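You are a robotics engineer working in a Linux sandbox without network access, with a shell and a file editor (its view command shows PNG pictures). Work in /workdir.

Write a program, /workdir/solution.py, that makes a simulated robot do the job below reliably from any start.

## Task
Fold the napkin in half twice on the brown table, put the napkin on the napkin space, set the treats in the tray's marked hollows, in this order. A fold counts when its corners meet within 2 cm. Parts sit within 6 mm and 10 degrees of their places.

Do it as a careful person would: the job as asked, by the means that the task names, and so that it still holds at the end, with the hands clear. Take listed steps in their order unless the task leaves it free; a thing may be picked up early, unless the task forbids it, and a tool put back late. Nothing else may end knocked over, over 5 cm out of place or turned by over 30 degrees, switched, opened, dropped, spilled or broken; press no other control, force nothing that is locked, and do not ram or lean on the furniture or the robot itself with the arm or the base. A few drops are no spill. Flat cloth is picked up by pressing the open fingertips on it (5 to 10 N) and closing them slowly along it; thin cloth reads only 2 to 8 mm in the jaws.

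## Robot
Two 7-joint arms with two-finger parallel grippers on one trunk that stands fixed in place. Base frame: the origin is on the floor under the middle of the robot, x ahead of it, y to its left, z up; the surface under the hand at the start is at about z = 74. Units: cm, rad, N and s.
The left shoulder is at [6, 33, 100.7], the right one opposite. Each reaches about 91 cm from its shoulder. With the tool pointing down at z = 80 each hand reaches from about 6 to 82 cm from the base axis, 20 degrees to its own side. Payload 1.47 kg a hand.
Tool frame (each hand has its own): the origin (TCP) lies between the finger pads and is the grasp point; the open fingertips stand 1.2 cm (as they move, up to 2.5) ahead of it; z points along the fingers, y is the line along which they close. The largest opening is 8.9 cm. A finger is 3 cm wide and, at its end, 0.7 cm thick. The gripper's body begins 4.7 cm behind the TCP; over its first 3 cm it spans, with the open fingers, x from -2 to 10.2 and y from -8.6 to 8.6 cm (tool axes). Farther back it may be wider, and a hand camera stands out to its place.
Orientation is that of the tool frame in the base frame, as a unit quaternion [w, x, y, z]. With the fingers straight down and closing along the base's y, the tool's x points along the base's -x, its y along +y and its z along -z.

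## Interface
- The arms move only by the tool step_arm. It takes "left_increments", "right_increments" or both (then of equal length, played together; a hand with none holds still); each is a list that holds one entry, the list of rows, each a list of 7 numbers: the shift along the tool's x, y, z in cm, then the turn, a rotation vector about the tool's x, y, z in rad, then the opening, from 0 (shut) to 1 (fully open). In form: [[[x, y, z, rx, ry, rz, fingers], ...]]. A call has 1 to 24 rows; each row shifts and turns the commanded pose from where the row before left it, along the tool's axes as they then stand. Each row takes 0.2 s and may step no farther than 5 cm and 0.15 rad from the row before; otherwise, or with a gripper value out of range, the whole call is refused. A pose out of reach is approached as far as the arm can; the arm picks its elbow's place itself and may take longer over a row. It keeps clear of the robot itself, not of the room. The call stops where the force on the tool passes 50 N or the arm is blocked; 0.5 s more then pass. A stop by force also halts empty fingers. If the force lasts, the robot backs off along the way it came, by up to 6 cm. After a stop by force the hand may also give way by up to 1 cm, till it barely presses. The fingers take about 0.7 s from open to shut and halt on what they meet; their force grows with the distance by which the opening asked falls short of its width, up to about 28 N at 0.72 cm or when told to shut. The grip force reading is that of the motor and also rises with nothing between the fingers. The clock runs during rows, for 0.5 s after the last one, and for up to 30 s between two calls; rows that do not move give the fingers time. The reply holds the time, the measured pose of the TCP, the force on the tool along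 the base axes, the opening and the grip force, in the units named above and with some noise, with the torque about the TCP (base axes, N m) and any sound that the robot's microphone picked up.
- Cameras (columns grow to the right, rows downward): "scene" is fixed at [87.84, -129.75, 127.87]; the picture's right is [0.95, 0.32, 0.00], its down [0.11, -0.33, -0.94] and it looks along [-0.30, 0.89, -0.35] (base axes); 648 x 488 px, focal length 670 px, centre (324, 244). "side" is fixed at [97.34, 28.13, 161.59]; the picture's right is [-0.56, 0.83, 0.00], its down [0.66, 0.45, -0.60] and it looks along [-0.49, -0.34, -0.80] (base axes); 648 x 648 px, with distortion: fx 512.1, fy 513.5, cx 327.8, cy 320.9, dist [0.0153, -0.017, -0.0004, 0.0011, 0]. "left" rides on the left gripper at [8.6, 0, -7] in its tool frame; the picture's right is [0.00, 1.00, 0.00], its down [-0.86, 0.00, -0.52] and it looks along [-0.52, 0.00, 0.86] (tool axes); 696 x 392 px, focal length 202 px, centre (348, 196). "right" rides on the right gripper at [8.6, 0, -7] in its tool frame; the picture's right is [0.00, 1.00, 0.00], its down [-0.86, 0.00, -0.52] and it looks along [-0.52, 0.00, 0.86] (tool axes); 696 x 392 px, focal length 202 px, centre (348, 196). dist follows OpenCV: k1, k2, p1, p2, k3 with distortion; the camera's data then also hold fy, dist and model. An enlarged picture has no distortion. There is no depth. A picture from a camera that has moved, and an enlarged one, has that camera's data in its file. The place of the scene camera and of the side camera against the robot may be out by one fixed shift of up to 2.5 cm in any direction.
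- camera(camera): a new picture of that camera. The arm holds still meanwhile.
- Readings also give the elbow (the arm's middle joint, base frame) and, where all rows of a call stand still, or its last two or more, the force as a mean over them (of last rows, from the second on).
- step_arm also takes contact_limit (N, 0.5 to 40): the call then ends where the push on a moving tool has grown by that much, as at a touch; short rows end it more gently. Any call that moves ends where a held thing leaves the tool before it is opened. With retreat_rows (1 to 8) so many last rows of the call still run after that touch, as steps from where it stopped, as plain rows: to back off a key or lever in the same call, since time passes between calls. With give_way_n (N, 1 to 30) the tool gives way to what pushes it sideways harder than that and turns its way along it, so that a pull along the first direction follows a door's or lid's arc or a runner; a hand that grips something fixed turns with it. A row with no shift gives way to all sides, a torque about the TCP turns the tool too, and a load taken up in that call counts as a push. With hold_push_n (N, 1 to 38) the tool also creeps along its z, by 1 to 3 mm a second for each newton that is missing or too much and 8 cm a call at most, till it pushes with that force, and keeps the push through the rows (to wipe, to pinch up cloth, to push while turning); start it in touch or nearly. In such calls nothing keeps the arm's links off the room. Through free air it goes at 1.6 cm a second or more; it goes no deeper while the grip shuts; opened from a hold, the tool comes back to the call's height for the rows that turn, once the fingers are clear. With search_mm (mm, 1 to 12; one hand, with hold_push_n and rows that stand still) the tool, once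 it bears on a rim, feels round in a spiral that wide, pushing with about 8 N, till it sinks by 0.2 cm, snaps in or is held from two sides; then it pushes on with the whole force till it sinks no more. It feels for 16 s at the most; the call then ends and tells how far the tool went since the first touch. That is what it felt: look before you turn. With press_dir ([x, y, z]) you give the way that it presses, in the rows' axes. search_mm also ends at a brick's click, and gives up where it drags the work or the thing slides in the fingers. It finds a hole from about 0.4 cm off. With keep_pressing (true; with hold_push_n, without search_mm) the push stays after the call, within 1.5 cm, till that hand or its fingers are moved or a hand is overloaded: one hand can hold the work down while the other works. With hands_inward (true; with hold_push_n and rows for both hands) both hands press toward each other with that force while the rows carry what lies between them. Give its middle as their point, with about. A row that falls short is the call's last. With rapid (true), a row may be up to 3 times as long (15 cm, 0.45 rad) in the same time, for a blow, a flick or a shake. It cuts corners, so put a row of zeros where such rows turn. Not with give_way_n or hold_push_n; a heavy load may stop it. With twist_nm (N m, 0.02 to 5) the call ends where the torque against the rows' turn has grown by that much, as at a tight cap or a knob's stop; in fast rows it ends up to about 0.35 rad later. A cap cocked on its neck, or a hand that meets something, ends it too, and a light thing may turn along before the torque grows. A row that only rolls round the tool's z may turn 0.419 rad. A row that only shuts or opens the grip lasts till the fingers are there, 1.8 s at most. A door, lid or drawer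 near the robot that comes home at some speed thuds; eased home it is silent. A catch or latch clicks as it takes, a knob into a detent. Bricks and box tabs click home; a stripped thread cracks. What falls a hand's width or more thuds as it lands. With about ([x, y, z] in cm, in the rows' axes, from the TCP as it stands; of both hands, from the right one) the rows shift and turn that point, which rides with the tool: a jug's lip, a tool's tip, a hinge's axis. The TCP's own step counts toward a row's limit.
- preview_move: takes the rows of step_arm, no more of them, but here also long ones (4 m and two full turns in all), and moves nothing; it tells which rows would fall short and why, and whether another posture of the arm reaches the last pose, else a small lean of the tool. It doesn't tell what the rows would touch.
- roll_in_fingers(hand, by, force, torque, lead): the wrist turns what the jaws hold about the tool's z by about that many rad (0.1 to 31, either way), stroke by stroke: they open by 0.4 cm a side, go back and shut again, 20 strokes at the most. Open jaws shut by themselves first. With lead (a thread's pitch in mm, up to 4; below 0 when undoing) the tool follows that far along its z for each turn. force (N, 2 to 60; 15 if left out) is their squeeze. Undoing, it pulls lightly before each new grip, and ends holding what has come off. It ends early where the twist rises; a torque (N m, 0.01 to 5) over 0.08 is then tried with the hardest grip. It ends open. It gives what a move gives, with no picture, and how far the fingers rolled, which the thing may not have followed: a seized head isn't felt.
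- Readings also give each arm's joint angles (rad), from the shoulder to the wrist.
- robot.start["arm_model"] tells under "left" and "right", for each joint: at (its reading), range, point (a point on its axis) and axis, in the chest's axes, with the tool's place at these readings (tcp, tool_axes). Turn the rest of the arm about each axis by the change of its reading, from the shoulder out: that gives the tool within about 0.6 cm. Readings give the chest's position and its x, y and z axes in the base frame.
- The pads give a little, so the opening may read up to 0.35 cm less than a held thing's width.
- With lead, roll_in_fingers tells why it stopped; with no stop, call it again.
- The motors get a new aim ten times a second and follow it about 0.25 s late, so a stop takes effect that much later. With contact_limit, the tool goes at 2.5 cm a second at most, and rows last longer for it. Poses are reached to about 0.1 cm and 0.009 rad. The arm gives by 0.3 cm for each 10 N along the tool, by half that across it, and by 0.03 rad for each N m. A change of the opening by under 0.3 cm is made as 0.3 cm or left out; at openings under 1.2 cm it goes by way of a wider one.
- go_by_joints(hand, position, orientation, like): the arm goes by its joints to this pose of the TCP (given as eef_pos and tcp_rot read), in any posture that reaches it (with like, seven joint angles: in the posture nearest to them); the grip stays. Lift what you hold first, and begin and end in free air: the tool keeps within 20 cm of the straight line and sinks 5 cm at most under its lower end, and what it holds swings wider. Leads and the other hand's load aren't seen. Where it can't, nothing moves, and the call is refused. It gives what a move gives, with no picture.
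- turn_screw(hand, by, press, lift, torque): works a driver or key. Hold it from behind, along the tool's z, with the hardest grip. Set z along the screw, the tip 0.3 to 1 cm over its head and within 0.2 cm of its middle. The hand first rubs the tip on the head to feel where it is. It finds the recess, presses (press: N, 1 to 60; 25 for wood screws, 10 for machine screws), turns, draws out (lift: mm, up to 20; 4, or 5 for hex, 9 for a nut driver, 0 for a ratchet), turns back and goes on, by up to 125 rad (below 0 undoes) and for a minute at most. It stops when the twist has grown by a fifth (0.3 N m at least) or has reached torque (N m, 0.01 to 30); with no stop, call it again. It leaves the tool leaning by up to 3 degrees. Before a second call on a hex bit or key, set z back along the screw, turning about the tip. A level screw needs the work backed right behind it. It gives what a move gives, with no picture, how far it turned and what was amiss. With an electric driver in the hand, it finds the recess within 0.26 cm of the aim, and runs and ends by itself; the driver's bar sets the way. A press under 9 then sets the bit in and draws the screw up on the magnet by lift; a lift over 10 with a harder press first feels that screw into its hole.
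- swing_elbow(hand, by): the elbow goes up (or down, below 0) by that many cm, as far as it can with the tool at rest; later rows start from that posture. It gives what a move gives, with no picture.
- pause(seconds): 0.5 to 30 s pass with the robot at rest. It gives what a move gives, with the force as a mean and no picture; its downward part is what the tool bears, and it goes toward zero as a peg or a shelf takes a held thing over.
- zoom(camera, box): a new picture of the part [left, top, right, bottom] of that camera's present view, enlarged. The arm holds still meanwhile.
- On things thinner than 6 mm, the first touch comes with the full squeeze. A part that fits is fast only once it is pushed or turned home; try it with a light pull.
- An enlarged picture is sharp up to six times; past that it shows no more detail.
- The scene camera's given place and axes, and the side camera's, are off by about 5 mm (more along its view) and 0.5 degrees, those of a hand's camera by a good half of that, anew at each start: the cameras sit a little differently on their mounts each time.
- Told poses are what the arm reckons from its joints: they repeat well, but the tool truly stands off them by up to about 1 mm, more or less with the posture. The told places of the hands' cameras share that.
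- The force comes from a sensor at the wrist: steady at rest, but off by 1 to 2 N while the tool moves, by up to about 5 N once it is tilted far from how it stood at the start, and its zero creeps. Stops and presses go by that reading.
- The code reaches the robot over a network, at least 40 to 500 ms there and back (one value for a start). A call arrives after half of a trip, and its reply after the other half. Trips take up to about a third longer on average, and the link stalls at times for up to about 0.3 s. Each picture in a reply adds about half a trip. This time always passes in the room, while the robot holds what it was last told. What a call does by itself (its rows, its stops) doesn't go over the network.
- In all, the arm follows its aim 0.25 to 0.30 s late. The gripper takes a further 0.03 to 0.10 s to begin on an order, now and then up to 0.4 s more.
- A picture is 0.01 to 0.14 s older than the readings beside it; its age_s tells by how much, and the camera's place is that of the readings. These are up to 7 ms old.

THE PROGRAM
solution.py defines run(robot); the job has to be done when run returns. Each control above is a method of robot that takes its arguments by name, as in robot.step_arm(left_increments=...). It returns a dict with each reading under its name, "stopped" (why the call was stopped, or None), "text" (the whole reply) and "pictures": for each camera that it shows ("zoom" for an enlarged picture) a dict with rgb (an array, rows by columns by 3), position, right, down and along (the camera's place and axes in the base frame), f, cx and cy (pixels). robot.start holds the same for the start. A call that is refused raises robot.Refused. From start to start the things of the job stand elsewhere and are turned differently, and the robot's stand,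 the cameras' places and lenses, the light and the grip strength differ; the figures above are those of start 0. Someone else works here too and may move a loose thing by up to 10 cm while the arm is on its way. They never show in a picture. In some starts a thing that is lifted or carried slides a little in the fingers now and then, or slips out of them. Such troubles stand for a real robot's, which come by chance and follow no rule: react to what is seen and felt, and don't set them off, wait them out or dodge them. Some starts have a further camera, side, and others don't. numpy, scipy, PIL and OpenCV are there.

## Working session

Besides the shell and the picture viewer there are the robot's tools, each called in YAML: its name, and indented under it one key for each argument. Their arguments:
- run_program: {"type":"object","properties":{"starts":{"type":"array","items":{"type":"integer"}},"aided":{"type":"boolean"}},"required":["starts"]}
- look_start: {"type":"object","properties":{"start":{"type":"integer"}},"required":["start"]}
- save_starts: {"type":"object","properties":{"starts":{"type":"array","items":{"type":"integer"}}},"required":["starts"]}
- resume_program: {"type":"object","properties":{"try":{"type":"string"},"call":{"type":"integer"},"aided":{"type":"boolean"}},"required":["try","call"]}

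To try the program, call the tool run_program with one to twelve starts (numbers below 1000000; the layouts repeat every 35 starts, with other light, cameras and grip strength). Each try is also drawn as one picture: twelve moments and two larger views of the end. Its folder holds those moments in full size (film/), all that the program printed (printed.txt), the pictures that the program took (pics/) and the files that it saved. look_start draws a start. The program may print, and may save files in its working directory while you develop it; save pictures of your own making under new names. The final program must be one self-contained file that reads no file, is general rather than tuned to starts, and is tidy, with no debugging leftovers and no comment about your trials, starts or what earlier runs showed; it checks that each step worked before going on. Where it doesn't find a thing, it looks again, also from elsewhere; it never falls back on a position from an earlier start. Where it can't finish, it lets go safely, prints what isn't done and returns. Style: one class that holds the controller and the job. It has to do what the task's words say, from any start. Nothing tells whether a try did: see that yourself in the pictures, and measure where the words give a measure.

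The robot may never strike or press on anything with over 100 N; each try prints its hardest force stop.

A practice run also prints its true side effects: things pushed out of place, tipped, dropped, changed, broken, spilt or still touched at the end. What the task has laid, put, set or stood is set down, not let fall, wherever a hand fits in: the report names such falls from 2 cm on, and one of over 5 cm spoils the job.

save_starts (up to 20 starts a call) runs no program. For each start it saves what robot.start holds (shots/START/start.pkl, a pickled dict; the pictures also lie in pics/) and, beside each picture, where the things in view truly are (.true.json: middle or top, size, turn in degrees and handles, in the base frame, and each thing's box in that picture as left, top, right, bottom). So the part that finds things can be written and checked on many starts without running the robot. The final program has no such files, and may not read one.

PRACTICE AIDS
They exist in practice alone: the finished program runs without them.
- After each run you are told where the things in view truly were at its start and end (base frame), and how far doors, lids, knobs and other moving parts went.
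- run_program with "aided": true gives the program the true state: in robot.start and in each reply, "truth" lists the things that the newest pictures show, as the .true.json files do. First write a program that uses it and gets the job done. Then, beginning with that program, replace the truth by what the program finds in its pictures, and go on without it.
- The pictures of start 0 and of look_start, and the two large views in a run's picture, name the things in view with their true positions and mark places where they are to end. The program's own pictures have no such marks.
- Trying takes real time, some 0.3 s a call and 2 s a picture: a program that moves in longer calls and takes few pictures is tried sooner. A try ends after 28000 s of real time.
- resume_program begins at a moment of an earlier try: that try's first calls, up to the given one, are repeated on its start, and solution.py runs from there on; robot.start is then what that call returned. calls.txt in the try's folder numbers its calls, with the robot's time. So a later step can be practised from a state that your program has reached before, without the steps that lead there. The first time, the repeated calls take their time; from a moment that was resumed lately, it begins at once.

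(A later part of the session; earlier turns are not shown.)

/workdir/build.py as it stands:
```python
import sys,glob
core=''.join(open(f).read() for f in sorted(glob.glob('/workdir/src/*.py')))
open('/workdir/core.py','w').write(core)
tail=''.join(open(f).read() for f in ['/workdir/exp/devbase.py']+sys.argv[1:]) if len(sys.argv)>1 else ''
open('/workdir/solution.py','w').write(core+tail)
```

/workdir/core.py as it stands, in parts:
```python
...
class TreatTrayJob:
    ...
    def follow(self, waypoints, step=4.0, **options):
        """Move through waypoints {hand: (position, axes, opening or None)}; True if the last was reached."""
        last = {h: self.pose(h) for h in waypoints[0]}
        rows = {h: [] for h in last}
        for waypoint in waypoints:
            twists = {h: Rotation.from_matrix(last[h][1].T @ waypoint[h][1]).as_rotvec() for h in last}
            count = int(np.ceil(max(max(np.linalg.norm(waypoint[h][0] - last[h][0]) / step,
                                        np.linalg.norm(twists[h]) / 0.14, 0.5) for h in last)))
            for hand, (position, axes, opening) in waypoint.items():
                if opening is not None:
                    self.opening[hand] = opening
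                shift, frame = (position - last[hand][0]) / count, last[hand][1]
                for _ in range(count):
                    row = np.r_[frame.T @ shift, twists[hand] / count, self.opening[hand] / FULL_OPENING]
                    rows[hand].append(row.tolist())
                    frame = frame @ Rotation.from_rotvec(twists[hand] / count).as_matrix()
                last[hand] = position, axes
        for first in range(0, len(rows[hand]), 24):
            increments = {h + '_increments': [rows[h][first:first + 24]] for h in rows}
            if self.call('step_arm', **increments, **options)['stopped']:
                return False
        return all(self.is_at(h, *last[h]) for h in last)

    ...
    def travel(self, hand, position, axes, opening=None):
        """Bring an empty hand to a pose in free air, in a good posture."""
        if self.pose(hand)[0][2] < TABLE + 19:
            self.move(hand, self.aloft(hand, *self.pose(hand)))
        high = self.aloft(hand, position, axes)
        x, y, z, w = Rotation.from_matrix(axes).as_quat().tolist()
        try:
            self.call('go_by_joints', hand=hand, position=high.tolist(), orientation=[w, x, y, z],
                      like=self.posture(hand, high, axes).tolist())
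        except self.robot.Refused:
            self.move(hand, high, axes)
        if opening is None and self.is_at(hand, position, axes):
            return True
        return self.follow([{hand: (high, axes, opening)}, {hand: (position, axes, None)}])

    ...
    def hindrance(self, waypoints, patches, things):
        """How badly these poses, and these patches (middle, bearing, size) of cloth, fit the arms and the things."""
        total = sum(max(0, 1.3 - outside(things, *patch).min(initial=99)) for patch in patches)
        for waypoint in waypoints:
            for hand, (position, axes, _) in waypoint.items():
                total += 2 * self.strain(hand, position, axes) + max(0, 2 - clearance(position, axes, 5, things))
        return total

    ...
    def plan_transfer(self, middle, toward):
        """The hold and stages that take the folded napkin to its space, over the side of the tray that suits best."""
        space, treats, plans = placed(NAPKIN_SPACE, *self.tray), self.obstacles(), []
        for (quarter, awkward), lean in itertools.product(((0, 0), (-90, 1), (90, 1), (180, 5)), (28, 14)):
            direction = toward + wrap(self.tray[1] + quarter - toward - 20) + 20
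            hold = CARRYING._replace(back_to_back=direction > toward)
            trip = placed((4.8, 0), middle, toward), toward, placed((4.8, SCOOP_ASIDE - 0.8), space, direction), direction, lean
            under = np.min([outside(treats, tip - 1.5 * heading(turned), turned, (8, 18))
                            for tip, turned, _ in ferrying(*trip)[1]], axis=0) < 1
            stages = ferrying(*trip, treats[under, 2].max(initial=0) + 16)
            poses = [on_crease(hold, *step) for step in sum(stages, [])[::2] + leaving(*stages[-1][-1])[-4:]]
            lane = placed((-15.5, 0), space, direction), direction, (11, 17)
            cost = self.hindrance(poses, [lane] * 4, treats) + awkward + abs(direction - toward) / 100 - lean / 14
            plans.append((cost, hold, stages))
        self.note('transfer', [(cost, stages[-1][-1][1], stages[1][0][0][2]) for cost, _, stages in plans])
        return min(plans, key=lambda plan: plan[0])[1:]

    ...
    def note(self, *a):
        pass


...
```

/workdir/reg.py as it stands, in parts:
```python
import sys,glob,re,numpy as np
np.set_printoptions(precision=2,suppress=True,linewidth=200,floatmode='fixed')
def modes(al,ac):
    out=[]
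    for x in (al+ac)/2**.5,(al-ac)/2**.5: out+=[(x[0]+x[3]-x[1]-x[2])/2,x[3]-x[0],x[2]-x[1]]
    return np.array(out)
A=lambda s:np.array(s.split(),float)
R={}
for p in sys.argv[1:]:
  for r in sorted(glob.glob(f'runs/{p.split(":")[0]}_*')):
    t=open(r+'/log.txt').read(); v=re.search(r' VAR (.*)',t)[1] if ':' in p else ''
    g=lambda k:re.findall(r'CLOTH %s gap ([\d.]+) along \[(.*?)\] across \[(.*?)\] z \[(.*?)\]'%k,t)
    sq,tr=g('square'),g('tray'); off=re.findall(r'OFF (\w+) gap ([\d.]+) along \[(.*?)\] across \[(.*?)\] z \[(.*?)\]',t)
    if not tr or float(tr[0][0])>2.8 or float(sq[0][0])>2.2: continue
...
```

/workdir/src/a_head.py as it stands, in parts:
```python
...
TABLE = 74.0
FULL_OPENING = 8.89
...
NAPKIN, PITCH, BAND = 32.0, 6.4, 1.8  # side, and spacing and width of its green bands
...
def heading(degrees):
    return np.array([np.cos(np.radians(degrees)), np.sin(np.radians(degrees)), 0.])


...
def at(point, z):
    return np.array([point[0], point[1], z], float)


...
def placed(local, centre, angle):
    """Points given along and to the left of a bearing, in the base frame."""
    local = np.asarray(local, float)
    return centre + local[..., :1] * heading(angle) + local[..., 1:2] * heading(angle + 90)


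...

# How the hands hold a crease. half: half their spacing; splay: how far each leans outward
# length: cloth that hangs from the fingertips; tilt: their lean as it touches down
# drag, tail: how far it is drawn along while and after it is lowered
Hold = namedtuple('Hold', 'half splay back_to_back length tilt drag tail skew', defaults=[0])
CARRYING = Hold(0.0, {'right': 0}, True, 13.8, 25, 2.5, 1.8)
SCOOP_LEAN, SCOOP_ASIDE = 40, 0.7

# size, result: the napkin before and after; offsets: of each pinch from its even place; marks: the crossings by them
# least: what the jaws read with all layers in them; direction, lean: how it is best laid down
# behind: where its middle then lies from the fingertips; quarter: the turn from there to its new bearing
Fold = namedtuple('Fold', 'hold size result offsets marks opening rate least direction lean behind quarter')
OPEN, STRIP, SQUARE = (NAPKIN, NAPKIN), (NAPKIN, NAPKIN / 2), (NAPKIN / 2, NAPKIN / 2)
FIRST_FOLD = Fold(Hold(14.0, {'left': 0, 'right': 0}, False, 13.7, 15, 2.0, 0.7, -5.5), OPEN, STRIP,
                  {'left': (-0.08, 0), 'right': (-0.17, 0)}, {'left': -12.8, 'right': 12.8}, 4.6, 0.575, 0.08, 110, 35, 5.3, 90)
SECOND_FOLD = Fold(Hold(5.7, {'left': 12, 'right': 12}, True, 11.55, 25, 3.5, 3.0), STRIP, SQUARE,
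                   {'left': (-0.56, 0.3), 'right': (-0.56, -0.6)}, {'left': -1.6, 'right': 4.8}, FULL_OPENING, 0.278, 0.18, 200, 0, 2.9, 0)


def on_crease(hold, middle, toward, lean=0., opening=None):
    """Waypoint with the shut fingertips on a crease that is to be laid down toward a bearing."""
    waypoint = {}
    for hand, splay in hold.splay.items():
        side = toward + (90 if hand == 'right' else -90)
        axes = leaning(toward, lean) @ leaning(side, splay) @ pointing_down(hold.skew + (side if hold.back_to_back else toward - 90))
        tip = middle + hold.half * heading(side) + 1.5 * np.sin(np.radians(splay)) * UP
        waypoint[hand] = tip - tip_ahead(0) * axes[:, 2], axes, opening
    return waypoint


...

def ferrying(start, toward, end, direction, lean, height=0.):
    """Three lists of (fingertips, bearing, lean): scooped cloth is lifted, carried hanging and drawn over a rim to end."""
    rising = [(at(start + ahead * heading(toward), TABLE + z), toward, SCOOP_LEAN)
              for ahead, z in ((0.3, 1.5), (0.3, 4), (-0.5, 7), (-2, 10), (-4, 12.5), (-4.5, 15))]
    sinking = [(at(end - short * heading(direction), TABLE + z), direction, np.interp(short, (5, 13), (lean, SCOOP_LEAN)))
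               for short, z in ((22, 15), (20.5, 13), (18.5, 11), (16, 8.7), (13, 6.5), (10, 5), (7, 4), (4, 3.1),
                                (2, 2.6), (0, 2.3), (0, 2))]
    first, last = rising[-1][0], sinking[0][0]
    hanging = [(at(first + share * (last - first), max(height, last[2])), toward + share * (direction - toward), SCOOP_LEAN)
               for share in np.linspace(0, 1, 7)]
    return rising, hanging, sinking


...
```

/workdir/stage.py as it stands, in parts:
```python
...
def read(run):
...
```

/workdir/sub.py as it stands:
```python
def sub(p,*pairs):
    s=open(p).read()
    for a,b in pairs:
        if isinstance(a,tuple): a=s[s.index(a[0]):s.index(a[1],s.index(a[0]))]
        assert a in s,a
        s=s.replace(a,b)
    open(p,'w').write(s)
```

```bash
cd /workdir && python - <<'E'
from sub import sub
sub('src/a_head.py',
(("# How the hands hold a crease.","SCOOP_LEAN, SCOOP_ASIDE"),
'''# How the hands hold a crease. half: half their spacing; splay: how far each leans outward
# back_to_back: whether their cameras face away from each other; skew: how far the jaws are turned off the crease
# length: cloth that hangs from the fingertips; tilt: their lean as it touches down
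# drag, tail: how far it is drawn along while and after it is lowered
Hold = namedtuple('Hold', 'half splay back_to_back skew length tilt drag tail', defaults=[0] * 5)
CARRYING = Hold(0, {'right': 0}, True)
'''),
(("# size, result: the napkin before","def on_crease"),
'''# size, result: the napkin before and after; offsets: of each pinch from its even place; marks: the crossings by them
# opening, rate: from where and by how much a row the jaws close; least: what they read with all layers in them
# direction, lean: how it is best laid down; behind: where its middle then lies from the fingertips
# quarter: the turn from there to its new bearing
Fold = namedtuple('Fold', 'hold size result offsets marks opening rate least direction lean behind quarter')
OPEN, STRIP, SQUARE = (NAPKIN, NAPKIN), (NAPKIN, NAPKIN / 2), (NAPKIN / 2, NAPKIN / 2)
FIRST_FOLD = Fold(Hold(14.0, {'left': 0, 'right': 0}, False, skew=-5.5, length=13.7, tilt=15, drag=2.0, tail=0.7),
                  OPEN, STRIP, offsets={'left': (-0.08, 0), 'right': (-0.17, 0)}, marks={'left': -12.8, 'right': 12.8},
                  opening=4.6, rate=0.575, least=0.08, direction=110, lean=35, behind=5.3, quarter=90)
SECOND_FOLD = Fold(Hold(5.7, {'left': 12, 'right': 12}, True, skew=0, length=11.55, tilt=25, drag=3.5, tail=3.0),
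                   STRIP, SQUARE, offsets={'left': (-0.66, 0.3), 'right': (-0.66, -0.6)}, marks={'left': -1.6, 'right': 4.8},
                   opening=FULL_OPENING, rate=0.278, least=0.18, direction=200, lean=0, behind=2.9, quarter=0)


'''),
(("def ferrying(","    first, last = rising"),
'''def ferrying(start, toward, end, direction, lean, late, height=0.):
    """Three lists of (fingertips, bearing, lean): scooped cloth is lifted, carried hanging and drawn over a rim to end.

    It sinks late where the table may end just before the rim, so that it does not dip past that edge.
    """
    rising = [(at(start + ahead * heading(toward), TABLE + z), toward, SCOOP_LEAN)
              for ahead, z in ((0.3, 1.5), (0.3, 4), (-0.5, 7), (-2, 10), (-4, 12.5), (-4.5, 15))]
    sinking = [(at(end - short * heading(direction), TABLE + z + late * np.interp(short, (7, 16, 19, 22), (0, 2, 2, 0))),
                direction, np.interp(short, (5, 13), (lean, SCOOP_LEAN)))
               for short, z in ((22, 15), (20.5, 13), (18.5, 11), (16, 8.7), (13, 6.5), (10, 5), (7, 4), (4, 3.1),
                                (2, 2.6), (0, 2.3), (0, 2))]
'''))
sub('src/g_cloth.py',
("""            trip = placed((4.8, 0), middle, toward), toward, placed((4.8, SCOOP_ASIDE - 0.8), space, direction), direction, lean
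""","""            lane = placed((-15.5, 0), space, direction)
            start, end = placed((4.8, 0), middle, toward), placed((4.8, SCOOP_ASIDE - 0.8), space, direction)
            trip = start, toward, end, direction, lean, np.any(lane[:2] < self.bounds[0] + 3)
"""),
("""            lane = placed((-15.5, 0), space, direction), direction, (11, 17)
            cost = self.hindrance(poses, [lane] * 4, treats) + awkward + abs(direction - toward) / 100 - lean / 14
            plans.append((cost, hold, stages))
""","""            cost = self.hindrance(poses, [(lane, direction, (11, 17))] * 4, treats)
            plans.append((cost + awkward + abs(direction - toward) / 100 - lean / 14, hold, stages))
"""))
open('build.py','w').write('''import sys,glob,re
core=''.join(open(f).read() for f in sorted(glob.glob('/workdir/src/*.py')))
clean=re.sub(r'(?m)^ *self\\.note\\(.*\\n','',core).replace('\\n    def note(self, *a):\\n        pass\\n','')
assert '.note(' not in clean and 'def note(' not in clean
open('/workdir/core.py','w').write(core)
tail=''.join(open(f).read() for f in ['/workdir/exp/devbase.py']+sys.argv[1:])
open('/workdir/solution.py','w').write(core+tail if len(sys.argv)>1 else clean)
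compile(open('/workdir/solution.py').read(),'solution.py','exec')
''')
E
python build.py && wc -l solution.py && awk 'length>120' solution.py | wc -l; awk 'length>130' solution.py | wc -l; tail -12 solution.py; cat tplan2.py | head -30
for p in 041 042 043 044 048 051; do for r in runs/${p}_*; do grep -c " pinch " $r/log.txt; done | tr '\n' ' '; echo; done
```

```text
1247 solution.py
22
2
                step()
            except (Failed, self.robot.Refused) as trouble:
                print(f"{trouble}. Not done: {'; '.join(list(steps)[number:])}.")
                break
        else:
            print('The napkin lies folded on its space and all treats sit in their hollows.')
        for hand in HANDS:
            self.withdraw(hand)


def run(robot):
    TreatTrayJob(robot).work()
import sys
import tplan, core as S, numpy as np, cv2
from core import *
from multiprocessing import Pool
def one(s):
    j,T=tplan.job(s); out=[]; j.note=lambda *a: out.append(a[1:]); info=[]
    im=np.full((400,400,3),255,'uint8'); px=lambda P:np.c_[200-np.array(P)[...,1].ravel()*3.2,400-(np.array(P)[...,0].ravel()-5)*3.2].astype(int)
    def dots(P,c):
        for p in px(P): cv2.circle(im,tuple(map(int,p)),1,c,-1)
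    dots(j.things(),(0,0,0)); dots(placed(rectangle(*OPEN),*j.napkin[:2]),(160,160,160)); dots(placed(rectangle(SPACE_SIDE,SPACE_SIDE,1,NAPKIN_SPACE),*j.tray),(0,0,0))
    tb=T['brown table']; dots(placed(rectangle(*tb['size']),np.array(tb['top']),tb['yaw']),(0,100,200))
    def rep(W):
        sp=np.array([[j.spare_reach(h,*w[h][:2]) for h in w] for w in W])
        return 'far %.0f near %.0f room %.1f'%(sp.min(),64.9-sp.max(),min(clearance(*w[h][:2],5,j.obstacles() if W is WT else j.things()) for w in W for h in w))
    WT=None
    for fold,col in(FIRST_FOLD,(255,0,0)),(SECOND_FOLD,(0,0,255)):
        middle,toward=j.napkin[:2]; hold=fold.hold; end,d,lean=j.plan_fold(fold,middle,toward)
        st=sum(laying(hold,middle,toward,end,d,lean),[]); W=[j.reaching(hold,middle,toward)]+[j.reaching(hold,*x) for x in st]
        j.napkin=(end-fold.behind*heading(d),d+fold.quarter,fold.result); dots(placed(rectangle(*fold.result),*j.napkin[:2]),col)
        for w in W: dots([w[h][0] for h in w],col)
        info.append('%.1f %s %s'%(out[-1][0],out[-1][1].round().astype(int),rep(W)))
    m,a=j.napkin[:2]; h,st=j.plan_transfer(placed((0,.7),m,a),a); st=sum(st,[]); WT=[j.reaching(h,*x) for x in st+leaving(*st[-1])]
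    for w in WT: dots([w[h][0] for h in w],(0,160,0))
    cv2.putText(im,str(s),(4,102),0,.8,(0,0,0),2)
    return im[80:],' | '.join([str(s)]+info+[rep(WT),' '.join('%.1f/%.0f/%.0f'%x for x in out[-1][0])])
if __name__=='__main__':
    R=Pool(2).map(one,list(map(int,sys.argv[1:])) or range(20)); ims=[r[0] for r in R]
    for r in R: print(r[1])
    ims+=[ims[0]*0]*(-len(ims)%5); cv2.imwrite('v/m.png',np.vstack([np.hstack(ims[i:i+5]) for i in range(0,len(ims),5)]))
2 2 2 2 2 2 2 2 2 2 2 2 
2 2 2 2 2 2 2 2 2 2 2 2 
2 2 2 2 2 2 2 2 2 2 2 2 
2 2 2 2 2 2 2 2 2 2 2 2 
2 2 2 2 2 2 2 2 2 2 2 2 
2 2 2 2 2 2 2 2 2 2 2 2 
```

run_program:
  starts: [20,21,22,23,24,25,26,27,28,29,30,31]

```text
start 20: the program ran to its end; ended at 358 s after 191 calls; force stops 0; side effects: none; picture: runs/052_start20/film.png
truly, at the start (base frame, cm): napkin middle [47.2, 20.9, 74.2], its own corners [[31.3, 36.7, 74.0], [30.9, 5.6, 74.0], [62.8, 4.7, 74.1], [63.3, 36.7, 74.0]], 100% lying open; brown table top [56.0, 0.0, 74.0], turned -90.0 degrees; napkin space top [34.8, -19.0, 74.8], turned -86.0 degrees; wooden treat tray middle [35.4, -28.2, 74.9], turned -86.0 degrees; small milk bottle middle [68.1, -5.1, 79.2], turned 177.0 degrees; mince pie middle [59.0, -19.9, 75.4], turned -13.0 degrees; small orange middle [59.5, -40.3, 76.2], turned -180.0 degrees; small apple middle [55.2, -29.2, 76.4], turned 94.0 degrees; carrot middle [59.3, -8.2, 75.1], turned 8.0 degrees; white greeting card middle [82.0, -46.0, 79.3], turned -106.0 degrees
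truly, at the end (base frame, cm): napkin middle [34.7, -18.9, 75.3], its own corners [[27.1, -12.1, 74.8], [26.5, -13.0, 74.9], [26.6, -12.3, 74.8], [27.5, -12.2, 74.9]], 22% lying open; brown table top [56.0, 0.0, 74.0], turned -90.0 degrees; napkin space top [34.8, -19.0, 74.8], turned -86.0 degrees; wooden treat tray middle [35.4, -28.2, 74.9], turned -86.0 degrees; small milk bottle middle [42.2, -37.4, 80.0], turned 106.0 degrees; mince pie middle [31.3, -37.9, 76.2], turned 72.0 degrees; small orange middle [42.8, -44.9, 77.0], turned 170.0 degrees; small apple middle [31.9, -45.4, 77.2], turned 164.0 degrees; carrot middle [35.9, -32.4, 75.9], turned -86.0 degrees
The napkin lies folded on its space and all treats sit in their hollows.

start 21: the program ran to its end; ended at 160 s after 70 calls; force stops 0; side effects: none; picture: runs/052_start21/film.png
truly, at the start (base frame, cm): napkin middle [58.4, 36.6, 74.2], its own corners [[37.9, 45.6, 74.0], [48.7, 16.4, 74.0], [78.8, 27.1, 74.1], [67.8, 57.1, 74.0]], 100% lying open; brown table top [71.0, 10.0, 74.0], turned -90.0 degrees; napkin space top [48.3, -30.0, 74.8], turned 87.0 degrees; wooden treat tray middle [48.8, -20.9, 74.9], turned 87.0 degrees; small milk bottle middle [73.5, -41.7, 79.2], turned -170.0 degrees; mince pie middle [70.3, -4.6, 75.4], turned -76.0 degrees; small orange middle [89.9, -20.7, 76.2], turned 149.0 degrees; small apple middle [72.2, -14.3, 76.4], turned 92.0 degrees; carrot middle [62.0, 7.8, 75.1], turned -27.0 degrees
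truly, at the end (base frame, cm): napkin middle [58.4, 36.6, 74.2], its own corners [[37.9, 45.6, 74.0], [48.7, 16.4, 74.0], [78.8, 27.1, 74.1], [67.8, 57.1, 74.0]], 100% lying open; brown table top [71.0, 10.0, 74.0], turned -90.0 degrees; napkin space top [48.3, -30.0, 74.8], turned 87.0 degrees; wooden treat tray middle [48.8, -20.9, 74.9], turned 87.0 degrees; small milk bottle middle [73.5, -41.7, 79.2], turned -170.0 degrees; mince pie middle [70.3, -4.6, 75.4], turned -76.0 degrees; small orange middle [89.9, -20.7, 76.2], turned 149.0 degrees; small apple middle [72.2, -14.3, 76.4], turned 92.0 degrees; carrot middle [62.0, 7.8, 75.1], turned -27.0 degrees
I cannot get hold of the napkin. Not done: fold the napkin in half; fold it in half again; put it on the napkin space; set the treats in their hollows.

start 22: the program ran to its end; ended at 431 s after 191 calls; force stops 0; side effects: none; picture: runs/052_start22/film.png
truly, at the start (base frame, cm): napkin middle [52.0, 27.6, 74.2], its own corners [[34.3, 41.3, 74.0], [37.7, 10.4, 74.0], [69.6, 13.5, 74.1], [66.0, 45.2, 74.0]], 100% lying open; brown table top [61.0, 5.0, 74.0], turned -90.0 degrees; napkin space top [41.6, -8.6, 74.8], turned -88.0 degrees; wooden treat tray middle [41.9, -17.8, 74.9], turned -88.0 degrees; small milk bottle middle [55.6, -43.3, 79.2], turned -176.0 degrees; mince pie middle [72.7, 9.1, 75.4], turned -95.0 degrees; small orange middle [59.3, -10.7, 76.2], turned -115.0 degrees; small apple middle [69.3, -31.8, 76.4], turned -48.0 degrees; carrot middle [61.3, 0.8, 75.1], turned -35.0 degrees
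truly, at the end (base frame, cm): napkin middle [41.6, -8.7, 75.4], its own corners [[47.8, -0.8, 74.8], [46.9, -1.4, 75.1], [49.1, -1.6, 75.3], [48.1, -1.2, 75.5]], 22% lying open; brown table top [61.0, 5.0, 74.0], turned -90.0 degrees; napkin space top [41.6, -8.6, 74.8], turned -88.0 degrees; wooden treat tray middle [41.9, -17.8, 74.9], turned -88.0 degrees; small milk bottle middle [48.3, -27.2, 80.0], turned 142.0 degrees; mince pie middle [37.6, -27.5, 76.2], turned 142.0 degrees; small orange middle [48.7, -34.8, 77.0], turned -140.0 degrees; small apple middle [37.8, -35.1, 77.2], turned 28.0 degrees; carrot middle [42.2, -22.4, 75.9], turned -89.0 degrees
The napkin lies folded on its space and all treats sit in their hollows.

start 23: the program ran to its end; ended at 354 s after 198 calls; force stops 0; side effects: none; picture: runs/052_start23/film.png
truly, at the start (base frame, cm): napkin middle [51.6, 24.7, 74.2], its own corners [[39.0, 43.2, 74.0], [32.7, 12.7, 74.0], [63.9, 5.9, 74.1], [70.4, 37.1, 74.0]], 100% lying open; brown table top [66.0, 0.0, 74.0], turned -90.0 degrees; napkin space top [50.3, -18.3, 74.8], turned -95.0 degrees; wooden treat tray middle [49.4, -27.4, 74.9], turned -95.0 degrees; small milk bottle middle [69.7, -12.9, 79.2], turned 93.0 degrees; mince pie middle [70.9, -20.3, 75.4], turned -83.0 degrees; small orange middle [73.5, -43.5, 76.2], turned -10.0 degrees; small apple middle [84.8, -19.5, 76.4], turned 114.0 degrees; carrot middle [75.0, -1.8, 75.1], turned -1.0 degrees
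truly, at the end (base frame, cm): napkin middle [50.1, -18.2, 75.4], its own corners [[56.9, -10.7, 74.8], [56.8, -10.4, 74.8], [57.6, -11.6, 74.8], [57.6, -11.6, 75.0]], 22% lying open; brown table top [66.0, 0.0, 74.0], turned -90.0 degrees; napkin space top [50.3, -18.3, 74.8], turned -95.0 degrees; wooden treat tray middle [49.4, -27.4, 74.9], turned -95.0 degrees; small milk bottle middle [54.9, -37.5, 80.0], turned 20.0 degrees; mince pie middle [44.1, -36.6, 76.2], turned -99.0 degrees; small orange middle [54.2, -45.2, 77.0], turned -16.0 degrees; small apple middle [43.4, -44.1, 77.2], turned 167.0 degrees; carrot middle [49.4, -31.8, 75.9], turned -95.0 degrees
The napkin lies folded on its space and all treats sit in their hollows.

start 24: the program ran to its end; ended at 196 s after 87 calls; force stops 0; side effects: none; picture: runs/052_start24/film.png
truly, at the start (base frame, cm): napkin middle [51.0, 35.8, 74.2], its own corners [[34.9, 51.3, 74.0], [34.9, 20.2, 74.0], [66.9, 19.8, 74.1], [66.9, 51.8, 74.0]], 100% lying open; brown table top [66.0, 10.0, 74.0], turned -90.0 degrees; napkin space top [51.5, -1.7, 74.8], turned -86.0 degrees; wooden treat tray middle [52.1, -10.8, 74.9], turned -86.0 degrees; small milk bottle middle [79.9, -12.1, 79.2], turned -139.0 degrees; mince pie middle [76.1, -23.2, 75.4], turned 170.0 degrees; small orange middle [67.6, -42.3, 76.2], turned -117.0 degrees; small apple middle [78.4, 9.8, 76.4], turned -69.0 degrees; carrot middle [69.5, 0.5, 75.1], turned 9.0 degrees
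truly, at the end (base frame, cm): napkin middle [50.6, -0.7, 75.9], its own corners [[53.7, 8.1, 75.0], [53.5, 7.5, 75.0], [54.4, 7.6, 74.9], [54.7, 6.6, 74.9]], 18% lying open; brown table top [66.0, 10.0, 74.0], turned -90.0 degrees; napkin space top [51.5, -1.7, 74.8], turned -86.0 degrees; wooden treat tray middle [52.1, -10.8, 74.9], turned -86.0 degrees; small milk bottle middle [79.9, -12.1, 79.2], turned -139.0 degrees; mince pie middle [76.1, -23.2, 75.4], turned 170.0 degrees; small orange middle [67.6, -42.3, 76.2], turned -117.0 degrees; small apple middle [78.4, 9.8, 76.4], turned -69.0 degrees; carrot middle [69.5, 0.5, 75.1], turned 9.0 degrees
I do not see the napkin lie flat with its corners together. Not done: put it on the napkin space; set the treats in their hollows.

start 25: the program ran to its end; ended at 413 s after 205 calls; force stops 0; side effects: none; picture: runs/052_start25/film.png
truly, at the start (base frame, cm): napkin middle [51.3, 33.1, 74.2], its own corners [[34.1, 47.4, 74.0], [36.4, 16.4, 74.0], [68.3, 18.4, 74.1], [66.0, 50.2, 74.0]], 100% lying open; brown table top [61.0, 10.0, 74.0], turned -90.0 degrees; napkin space top [40.0, -5.1, 74.8], turned -86.0 degrees; wooden treat tray middle [40.6, -14.2, 74.9], turned -86.0 degrees; small milk bottle middle [63.4, -19.9, 79.2], turned -130.0 degrees; mince pie middle [59.8, -3.9, 75.4], turned -15.0 degrees; small orange middle [74.5, -35.4, 76.2], turned 29.0 degrees; small apple middle [72.2, -8.9, 76.4], turned -63.0 degrees; carrot middle [70.9, 6.4, 75.1], turned 8.0 degrees
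truly, at the end (base frame, cm): napkin middle [39.6, -5.0, 75.5], its own corners [[45.2, 3.1, 75.3], [46.1, 2.2, 75.4], [46.4, 3.0, 74.9], [46.0, 2.6, 75.7]], 22% lying open; brown table top [61.0, 10.0, 74.0], turned -90.0 degrees; napkin space top [40.0, -5.1, 74.8], turned -86.0 degrees; wooden treat tray middle [40.6, -14.2, 74.9], turned -86.0 degrees; small milk bottle middle [47.4, -23.3, 80.0], turned -70.0 degrees; mince pie middle [36.6, -24.2, 76.2], turned -128.0 degrees; small orange middle [48.0, -30.9, 77.0], turned 34.0 degrees; small apple middle [37.2, -31.4, 77.2], turned -3.0 degrees; carrot middle [41.1, -18.6, 75.9], turned -86.0 degrees
The napkin lies folded on its space and all treats sit in their hollows.

start 26: the program ran to its end; ended at 201 s after 88 calls; force stops 0; side effects: none; picture: runs/052_start26/film.png
truly, at the start (base frame, cm): napkin middle [47.2, 24.8, 74.2], its own corners [[32.7, 41.8, 74.0], [29.7, 10.8, 74.0], [61.5, 7.4, 74.1], [64.6, 39.2, 74.0]], 100% lying open; brown table top [56.0, 0.0, 74.0], turned -90.0 degrees; napkin space top [36.0, -20.8, 74.8], turned -91.0 degrees; wooden treat tray middle [35.8, -29.9, 74.9], turned -91.0 degrees; small milk bottle middle [72.2, -17.8, 79.2], turned -147.0 degrees; mince pie middle [54.6, -6.7, 75.4], turned 169.0 degrees; small orange middle [59.6, -28.9, 76.2], turned 14.0 degrees; small apple middle [72.7, -8.3, 76.4], turned -124.0 degrees; carrot middle [62.8, -3.2, 75.1], turned -8.0 degrees
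truly, at the end (base frame, cm): napkin middle [35.9, -19.8, 75.6], its own corners [[29.2, -12.6, 76.6], [30.4, -11.9, 74.8], [29.7, -13.1, 74.8], [29.8, -13.0, 76.3]], 19% lying open; brown table top [56.0, 0.0, 74.0], turned -90.0 degrees; napkin space top [36.0, -20.8, 74.8], turned -91.0 degrees; wooden treat tray middle [35.8, -29.9, 74.9], turned -91.0 degrees; small milk bottle middle [72.2, -17.8, 79.2], turned -147.0 degrees; mince pie middle [54.6, -6.7, 75.4], turned 169.0 degrees; small orange middle [59.6, -28.9, 76.2], turned 14.0 degrees; small apple middle [72.7, -8.3, 76.4], turned -124.0 degrees; carrot middle [62.8, -3.2, 75.1], turned -8.0 degrees
I do not see the napkin lie flat with its corners together. Not done: put it on the napkin space; set the treats in their hollows.

start 27: the program ran to its end; ended at 362 s after 198 calls; force stops 0; side effects: none; picture: runs/052_start27/film.png
truly, at the start (base frame, cm): napkin middle [56.3, 24.2, 74.2], its own corners [[36.9, 35.4, 74.0], [44.5, 5.2, 74.0], [75.6, 12.6, 74.1], [67.8, 43.6, 74.0]], 100% lying open; brown table top [66.0, 0.0, 74.0], turned -90.0 degrees; napkin space top [44.8, -21.8, 74.8], turned -88.0 degrees; wooden treat tray middle [45.1, -31.0, 74.9], turned -88.0 degrees; small milk bottle middle [50.8, -2.3, 79.2], turned 56.0 degrees; mince pie middle [64.5, -18.6, 75.4], turned -98.0 degrees; small orange middle [77.2, -47.8, 76.2], turned 60.0 degrees; small apple middle [76.1, -23.6, 76.4], turned 7.0 degrees; carrot middle [62.2, -2.0, 75.1], turned -31.0 degrees
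truly, at the end (base frame, cm): napkin middle [44.5, -21.7, 75.3], its own corners [[37.6, -15.2, 74.9], [37.4, -14.7, 74.8], [37.5, -13.6, 74.8], [38.2, -14.7, 75.2]], 21% lying open; brown table top [66.0, 0.0, 74.0], turned -90.0 degrees; napkin space top [44.8, -21.8, 74.8], turned -88.0 degrees; wooden treat tray middle [45.1, -31.0, 74.9], turned -88.0 degrees; small milk bottle middle [51.5, -40.3, 80.0], turned -38.0 degrees; mince pie middle [40.8, -40.8, 76.2], turned 155.0 degrees; small orange middle [51.8, -47.9, 77.0], turned 53.0 degrees; small apple middle [40.9, -48.2, 77.2], turned -74.0 degrees; carrot middle [45.1, -35.5, 75.9], turned 92.0 degrees
The napkin lies folded on its space and all treats sit in their hollows.

start 28: the program ran to its end; ended at 391 s after 191 calls; force stops 0; side effects: none; picture: runs/052_start28/film.png
truly, at the start (base frame, cm): napkin middle [57.3, 12.7, 74.2], its own corners [[39.7, 26.6, 74.0], [42.9, -4.4, 74.0], [74.7, -1.6, 74.1], [71.5, 30.2, 74.0]], 100% lying open; brown table top [66.0, -10.0, 74.0], turned -90.0 degrees; napkin space top [45.8, -30.8, 74.8], turned -84.0 degrees; wooden treat tray middle [46.8, -39.9, 74.9], turned -84.0 degrees; small milk bottle middle [77.5, -13.5, 79.2], turned -134.0 degrees; mince pie middle [63.2, -11.4, 75.4], turned -149.0 degrees; small orange middle [68.9, -53.9, 76.2], turned 117.0 degrees; small apple middle [67.6, -25.2, 76.4], turned -160.0 degrees; carrot middle [70.3, -12.4, 75.1], turned -5.0 degrees
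truly, at the end (base frame, cm): napkin middle [45.8, -31.2, 75.5], its own corners [[50.7, -22.4, 75.1], [51.5, -23.6, 74.9], [52.7, -23.3, 74.8], [52.1, -23.6, 75.2]], 22% lying open; brown table top [66.0, -10.0, 74.0], turned -90.0 degrees; napkin space top [45.8, -30.7, 74.8], turned -84.0 degrees; wooden treat tray middle [46.7, -39.9, 74.9], turned -84.0 degrees; small milk bottle middle [53.9, -48.8, 80.0], turned 161.0 degrees; mince pie middle [43.3, -50.0, 76.2], turned 166.0 degrees; small orange middle [54.7, -56.3, 77.0], turned 110.0 degrees; small apple middle [43.9, -57.2, 77.2], turned 110.0 degrees; carrot middle [47.3, -44.3, 76.0], turned -84.0 degrees
The napkin lies folded on its space and all treats sit in their hollows.

start 29: the program ran to its end; ended at 379 s after 194 calls; force stops 0; side effects: none; picture: runs/052_start29/film.png
truly, at the start (base frame, cm): napkin middle [53.0, 30.2, 74.2], its own corners [[41.7, 49.5, 74.0], [33.3, 19.6, 74.0], [64.0, 10.5, 74.1], [72.6, 41.3, 74.0]], 100% lying open; brown table top [66.0, 5.0, 74.0], turned -90.0 degrees; napkin space top [44.3, -21.8, 74.8], turned -86.0 degrees; wooden treat tray middle [45.0, -30.9, 74.9], turned -86.0 degrees; small milk bottle middle [64.2, -16.1, 79.2], turned 123.0 degrees; mince pie middle [68.0, -26.8, 75.4], turned 23.0 degrees; small orange middle [69.0, -43.3, 76.2], turned 87.0 degrees; small apple middle [79.3, -6.4, 76.4], turned 110.0 degrees; carrot middle [66.4, -4.6, 75.1], turned 27.0 degrees
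truly, at the end (base frame, cm): napkin middle [44.5, -21.8, 75.5], its own corners [[50.8, -13.6, 75.3], [50.3, -14.1, 75.5], [50.4, -14.4, 75.5], [50.5, -13.8, 75.6]], 22% lying open; brown table top [66.0, 5.0, 74.0], turned -90.0 degrees; napkin space top [44.3, -21.8, 74.8], turned -86.0 degrees; wooden treat tray middle [45.0, -30.9, 74.9], turned -86.0 degrees; small milk bottle middle [52.0, -40.0, 80.0], turned 58.0 degrees; mince pie middle [41.0, -40.8, 76.2], turned -106.0 degrees; small orange middle [52.5, -47.6, 77.0], turned 79.0 degrees; small apple middle [41.6, -48.2, 77.2], turned 6.0 degrees; carrot middle [45.3, -35.4, 76.0], turned 94.0 degrees
The napkin lies folded on its space and all treats sit in their hollows.

start 30: the program ran to its end; ended at 390 s after 215 calls; force stops 0; side effects: none; picture: runs/052_start30/film.png
truly, at the start (base frame, cm): napkin middle [44.2, 24.0, 74.2], its own corners [[29.1, 40.5, 74.0], [27.2, 9.4, 74.0], [59.1, 7.1, 74.1], [61.0, 39.0, 74.0]], 100% lying open; brown table top [61.0, 5.0, 74.0], turned -90.0 degrees; napkin space top [39.9, -11.6, 74.8], turned -86.0 degrees; wooden treat tray middle [40.5, -20.7, 74.9], turned -86.0 degrees; small milk bottle middle [59.6, -14.0, 79.2], turned -124.0 degrees; mince pie middle [68.1, -0.1, 75.4], turned -11.0 degrees; small orange middle [70.6, -12.5, 76.2], turned 3.0 degrees; small apple middle [62.4, -39.7, 76.4], turned -164.0 degrees; carrot middle [60.1, 1.9, 75.1], turned 15.0 degrees
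truly, at the end (base frame, cm): napkin middle [40.0, -11.3, 75.3], its own corners [[46.1, -3.2, 74.8], [46.9, -3.8, 74.9], [46.8, -3.6, 74.8], [47.1, -4.5, 75.2]], 21% lying open; brown table top [61.0, 5.0, 74.0], turned -90.0 degrees; napkin space top [39.9, -11.6, 74.8], turned -86.0 degrees; wooden treat tray middle [40.5, -20.7, 74.9], turned -86.0 degrees; small milk bottle middle [47.4, -29.8, 80.0], turned 160.0 degrees; mince pie middle [36.6, -30.5, 76.2], turned -124.0 degrees; small orange middle [47.9, -37.3, 77.0], turned -20.0 degrees; small apple middle [37.2, -37.9, 77.2], turned -85.0 degrees; carrot middle [40.8, -25.1, 76.0], turned 94.0 degrees
The napkin lies folded on its space and all treats sit in their hollows.

start 31: the program ran to its end; ended at 450 s after 190 calls; force stops 0; side effects: none; picture: runs/052_start31/film.png
truly, at the start (base frame, cm): napkin middle [51.2, 17.0, 74.2], its own corners [[37.0, 34.3, 74.0], [33.5, 3.4, 74.0], [65.2, -0.7, 74.1], [68.8, 31.1, 74.0]], 100% lying open; brown table top [61.0, -5.0, 74.0], turned -90.0 degrees; napkin space top [42.7, -28.6, 74.8], turned -93.0 degrees; wooden treat tray middle [42.2, -37.7, 74.9], turned -93.0 degrees; small milk bottle middle [71.3, -17.2, 79.2], turned 85.0 degrees; mince pie middle [63.7, -31.0, 75.4], turned 139.0 degrees; small orange middle [60.9, -50.4, 76.2], turned 44.0 degrees; small apple middle [73.5, -38.9, 76.4], turned 166.0 degrees; carrot middle [52.9, -8.8, 75.1], turned 2.0 degrees
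truly, at the end (base frame, cm): napkin middle [42.1, -28.4, 75.5], its own corners [[34.9, -21.5, 74.9], [33.8, -22.5, 74.9], [35.5, -21.2, 74.8], [36.1, -21.1, 75.0]], 21% lying open; brown table top [61.0, -5.0, 74.0], turned -90.0 degrees; napkin space top [42.7, -28.6, 74.8], turned -93.0 degrees; wooden treat tray middle [42.2, -37.7, 74.9], turned -93.0 degrees; small milk bottle middle [48.1, -47.6, 80.0], turned 12.0 degrees; mince pie middle [37.3, -47.2, 76.2], turned 43.0 degrees; small orange middle [47.6, -55.1, 77.0], turned 35.0 degrees; small apple middle [36.9, -54.4, 77.2], turned 86.0 degrees; carrot middle [42.2, -41.9, 75.9], turned -94.0 degrees
The napkin lies folded on its space and all treats sit in their hollows.
```

```bash
cd /workdir
cat runs/052_start24/calls.txt | tr '\n' ';' | sed 's/ s / /g; s/step_arm/S/g; s/go_by_joints/G/g; s/zoom/Z/g' | cut -c1-1200; echo; ls runs/052_start24/pics | grep png | tr '\n' ' '
cat > views.py <<'E'
"""views.py PRE start.. : the hand pictures after each cloth step"""
import sys,glob,cv2,numpy as np
rows=[]
for s in sys.argv[2:]:
    P=sorted(glob.glob(f'runs/{sys.argv[1]}_start{s}/pics/*_zoom.png')); n=[int(p.split('/')[-1][:3]) for p in P]
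    big=[i for i in range(1,len(n)) if n[i]-n[i-1]>=9][:3]
    ims=[cv2.resize(cv2.imread(P[i]),(533,300),interpolation=cv2.INTER_AREA) for i in big]
    for im,i in zip(ims,big): cv2.putText(im,f'{s}:{n[i]}',(4,18),0,.6,(255,255,0),2)
    rows.append(np.hstack(ims+[np.zeros((300,533,3),'uint8')]*(3-len(ims))))
cv2.imwrite('v/m.png',np.vstack(rows))
E
python views.py 052 22 28 31 24 26
```

```text
1 3.7 G;2 4.8 S;3 8.7 G;4 9.0 Z;5 12.6 G;6 12.8 Z;7 16.1 G;8 16.4 Z;9 19.5 G;10 19.7 Z;11 22.5 G;12 22.7 Z;13 25.6 G;14 27.6 S;15 30.5 G;16 30.8 Z;17 33.8 G;18 34.0 Z;19 37.1 G;20 37.3 Z;21 39.9 G;22 40.1 Z;23 43.6 G;24 43.9 Z;25 48.5 G;26 48.7 Z;27 53.9 G;28 55.2 S;29 57.0 G;30 59.2 S;31 59.5 Z;32 59.8 Z;33 61.6 S;34 70.4 S;35 76.1 S;36 77.8 S;37 82.3 S;38 85.4 S;39 86.6 S;40 88.5 G;41 89.6 S;42 90.8 S;43 92.8 G;44 93.0 Z;45 99.1 G;46 100.5 S;47 103.6 G;48 105.1 S;49 105.3 Z;50 105.7 Z;51 108.3 S;52 114.3 S;53 123.2 S;54 127.9 S;55 129.1 S;56 133.2 S;57 136.2 S;58 137.3 S;59 140.2 G;60 141.9 S;61 143.0 S;62 146.4 G;63 146.6 Z;64 150.1 G;65 150.3 Z;66 153.0 G;67 153.2 Z;68 159.5 S;69 161.6 S;70 163.1 S;71 167.1 S;72 170.0 S;73 173.6 S;74 178.0 S;75 181.7 S;76 182.6 S;77 184.3 G;78 184.6 Z;79 186.8 G;80 187.0 Z;81 190.2 G;82 190.5 Z;83 191.7 G;84 192.8 S;85 194.7 G;86 196.4 S;

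000_left.png 000_right.png 000_scene.png 000_side.png 005_zoom.png 007_zoom.png 010_zoom.png 012_zoom.png 015_zoom.png 020_zoom.png 023_zoom.png 025_zoom.png 028_zoom.png 030_zoom.png 033_zoom.png 040_zoom.png 041_zoom.png 057_zoom.png 064_zoom.png 065_zoom.png 082_zoom.png 085_zoom.png 087_zoom.png 102_zoom.png 104_zoom.png 106_zoom.png 
```

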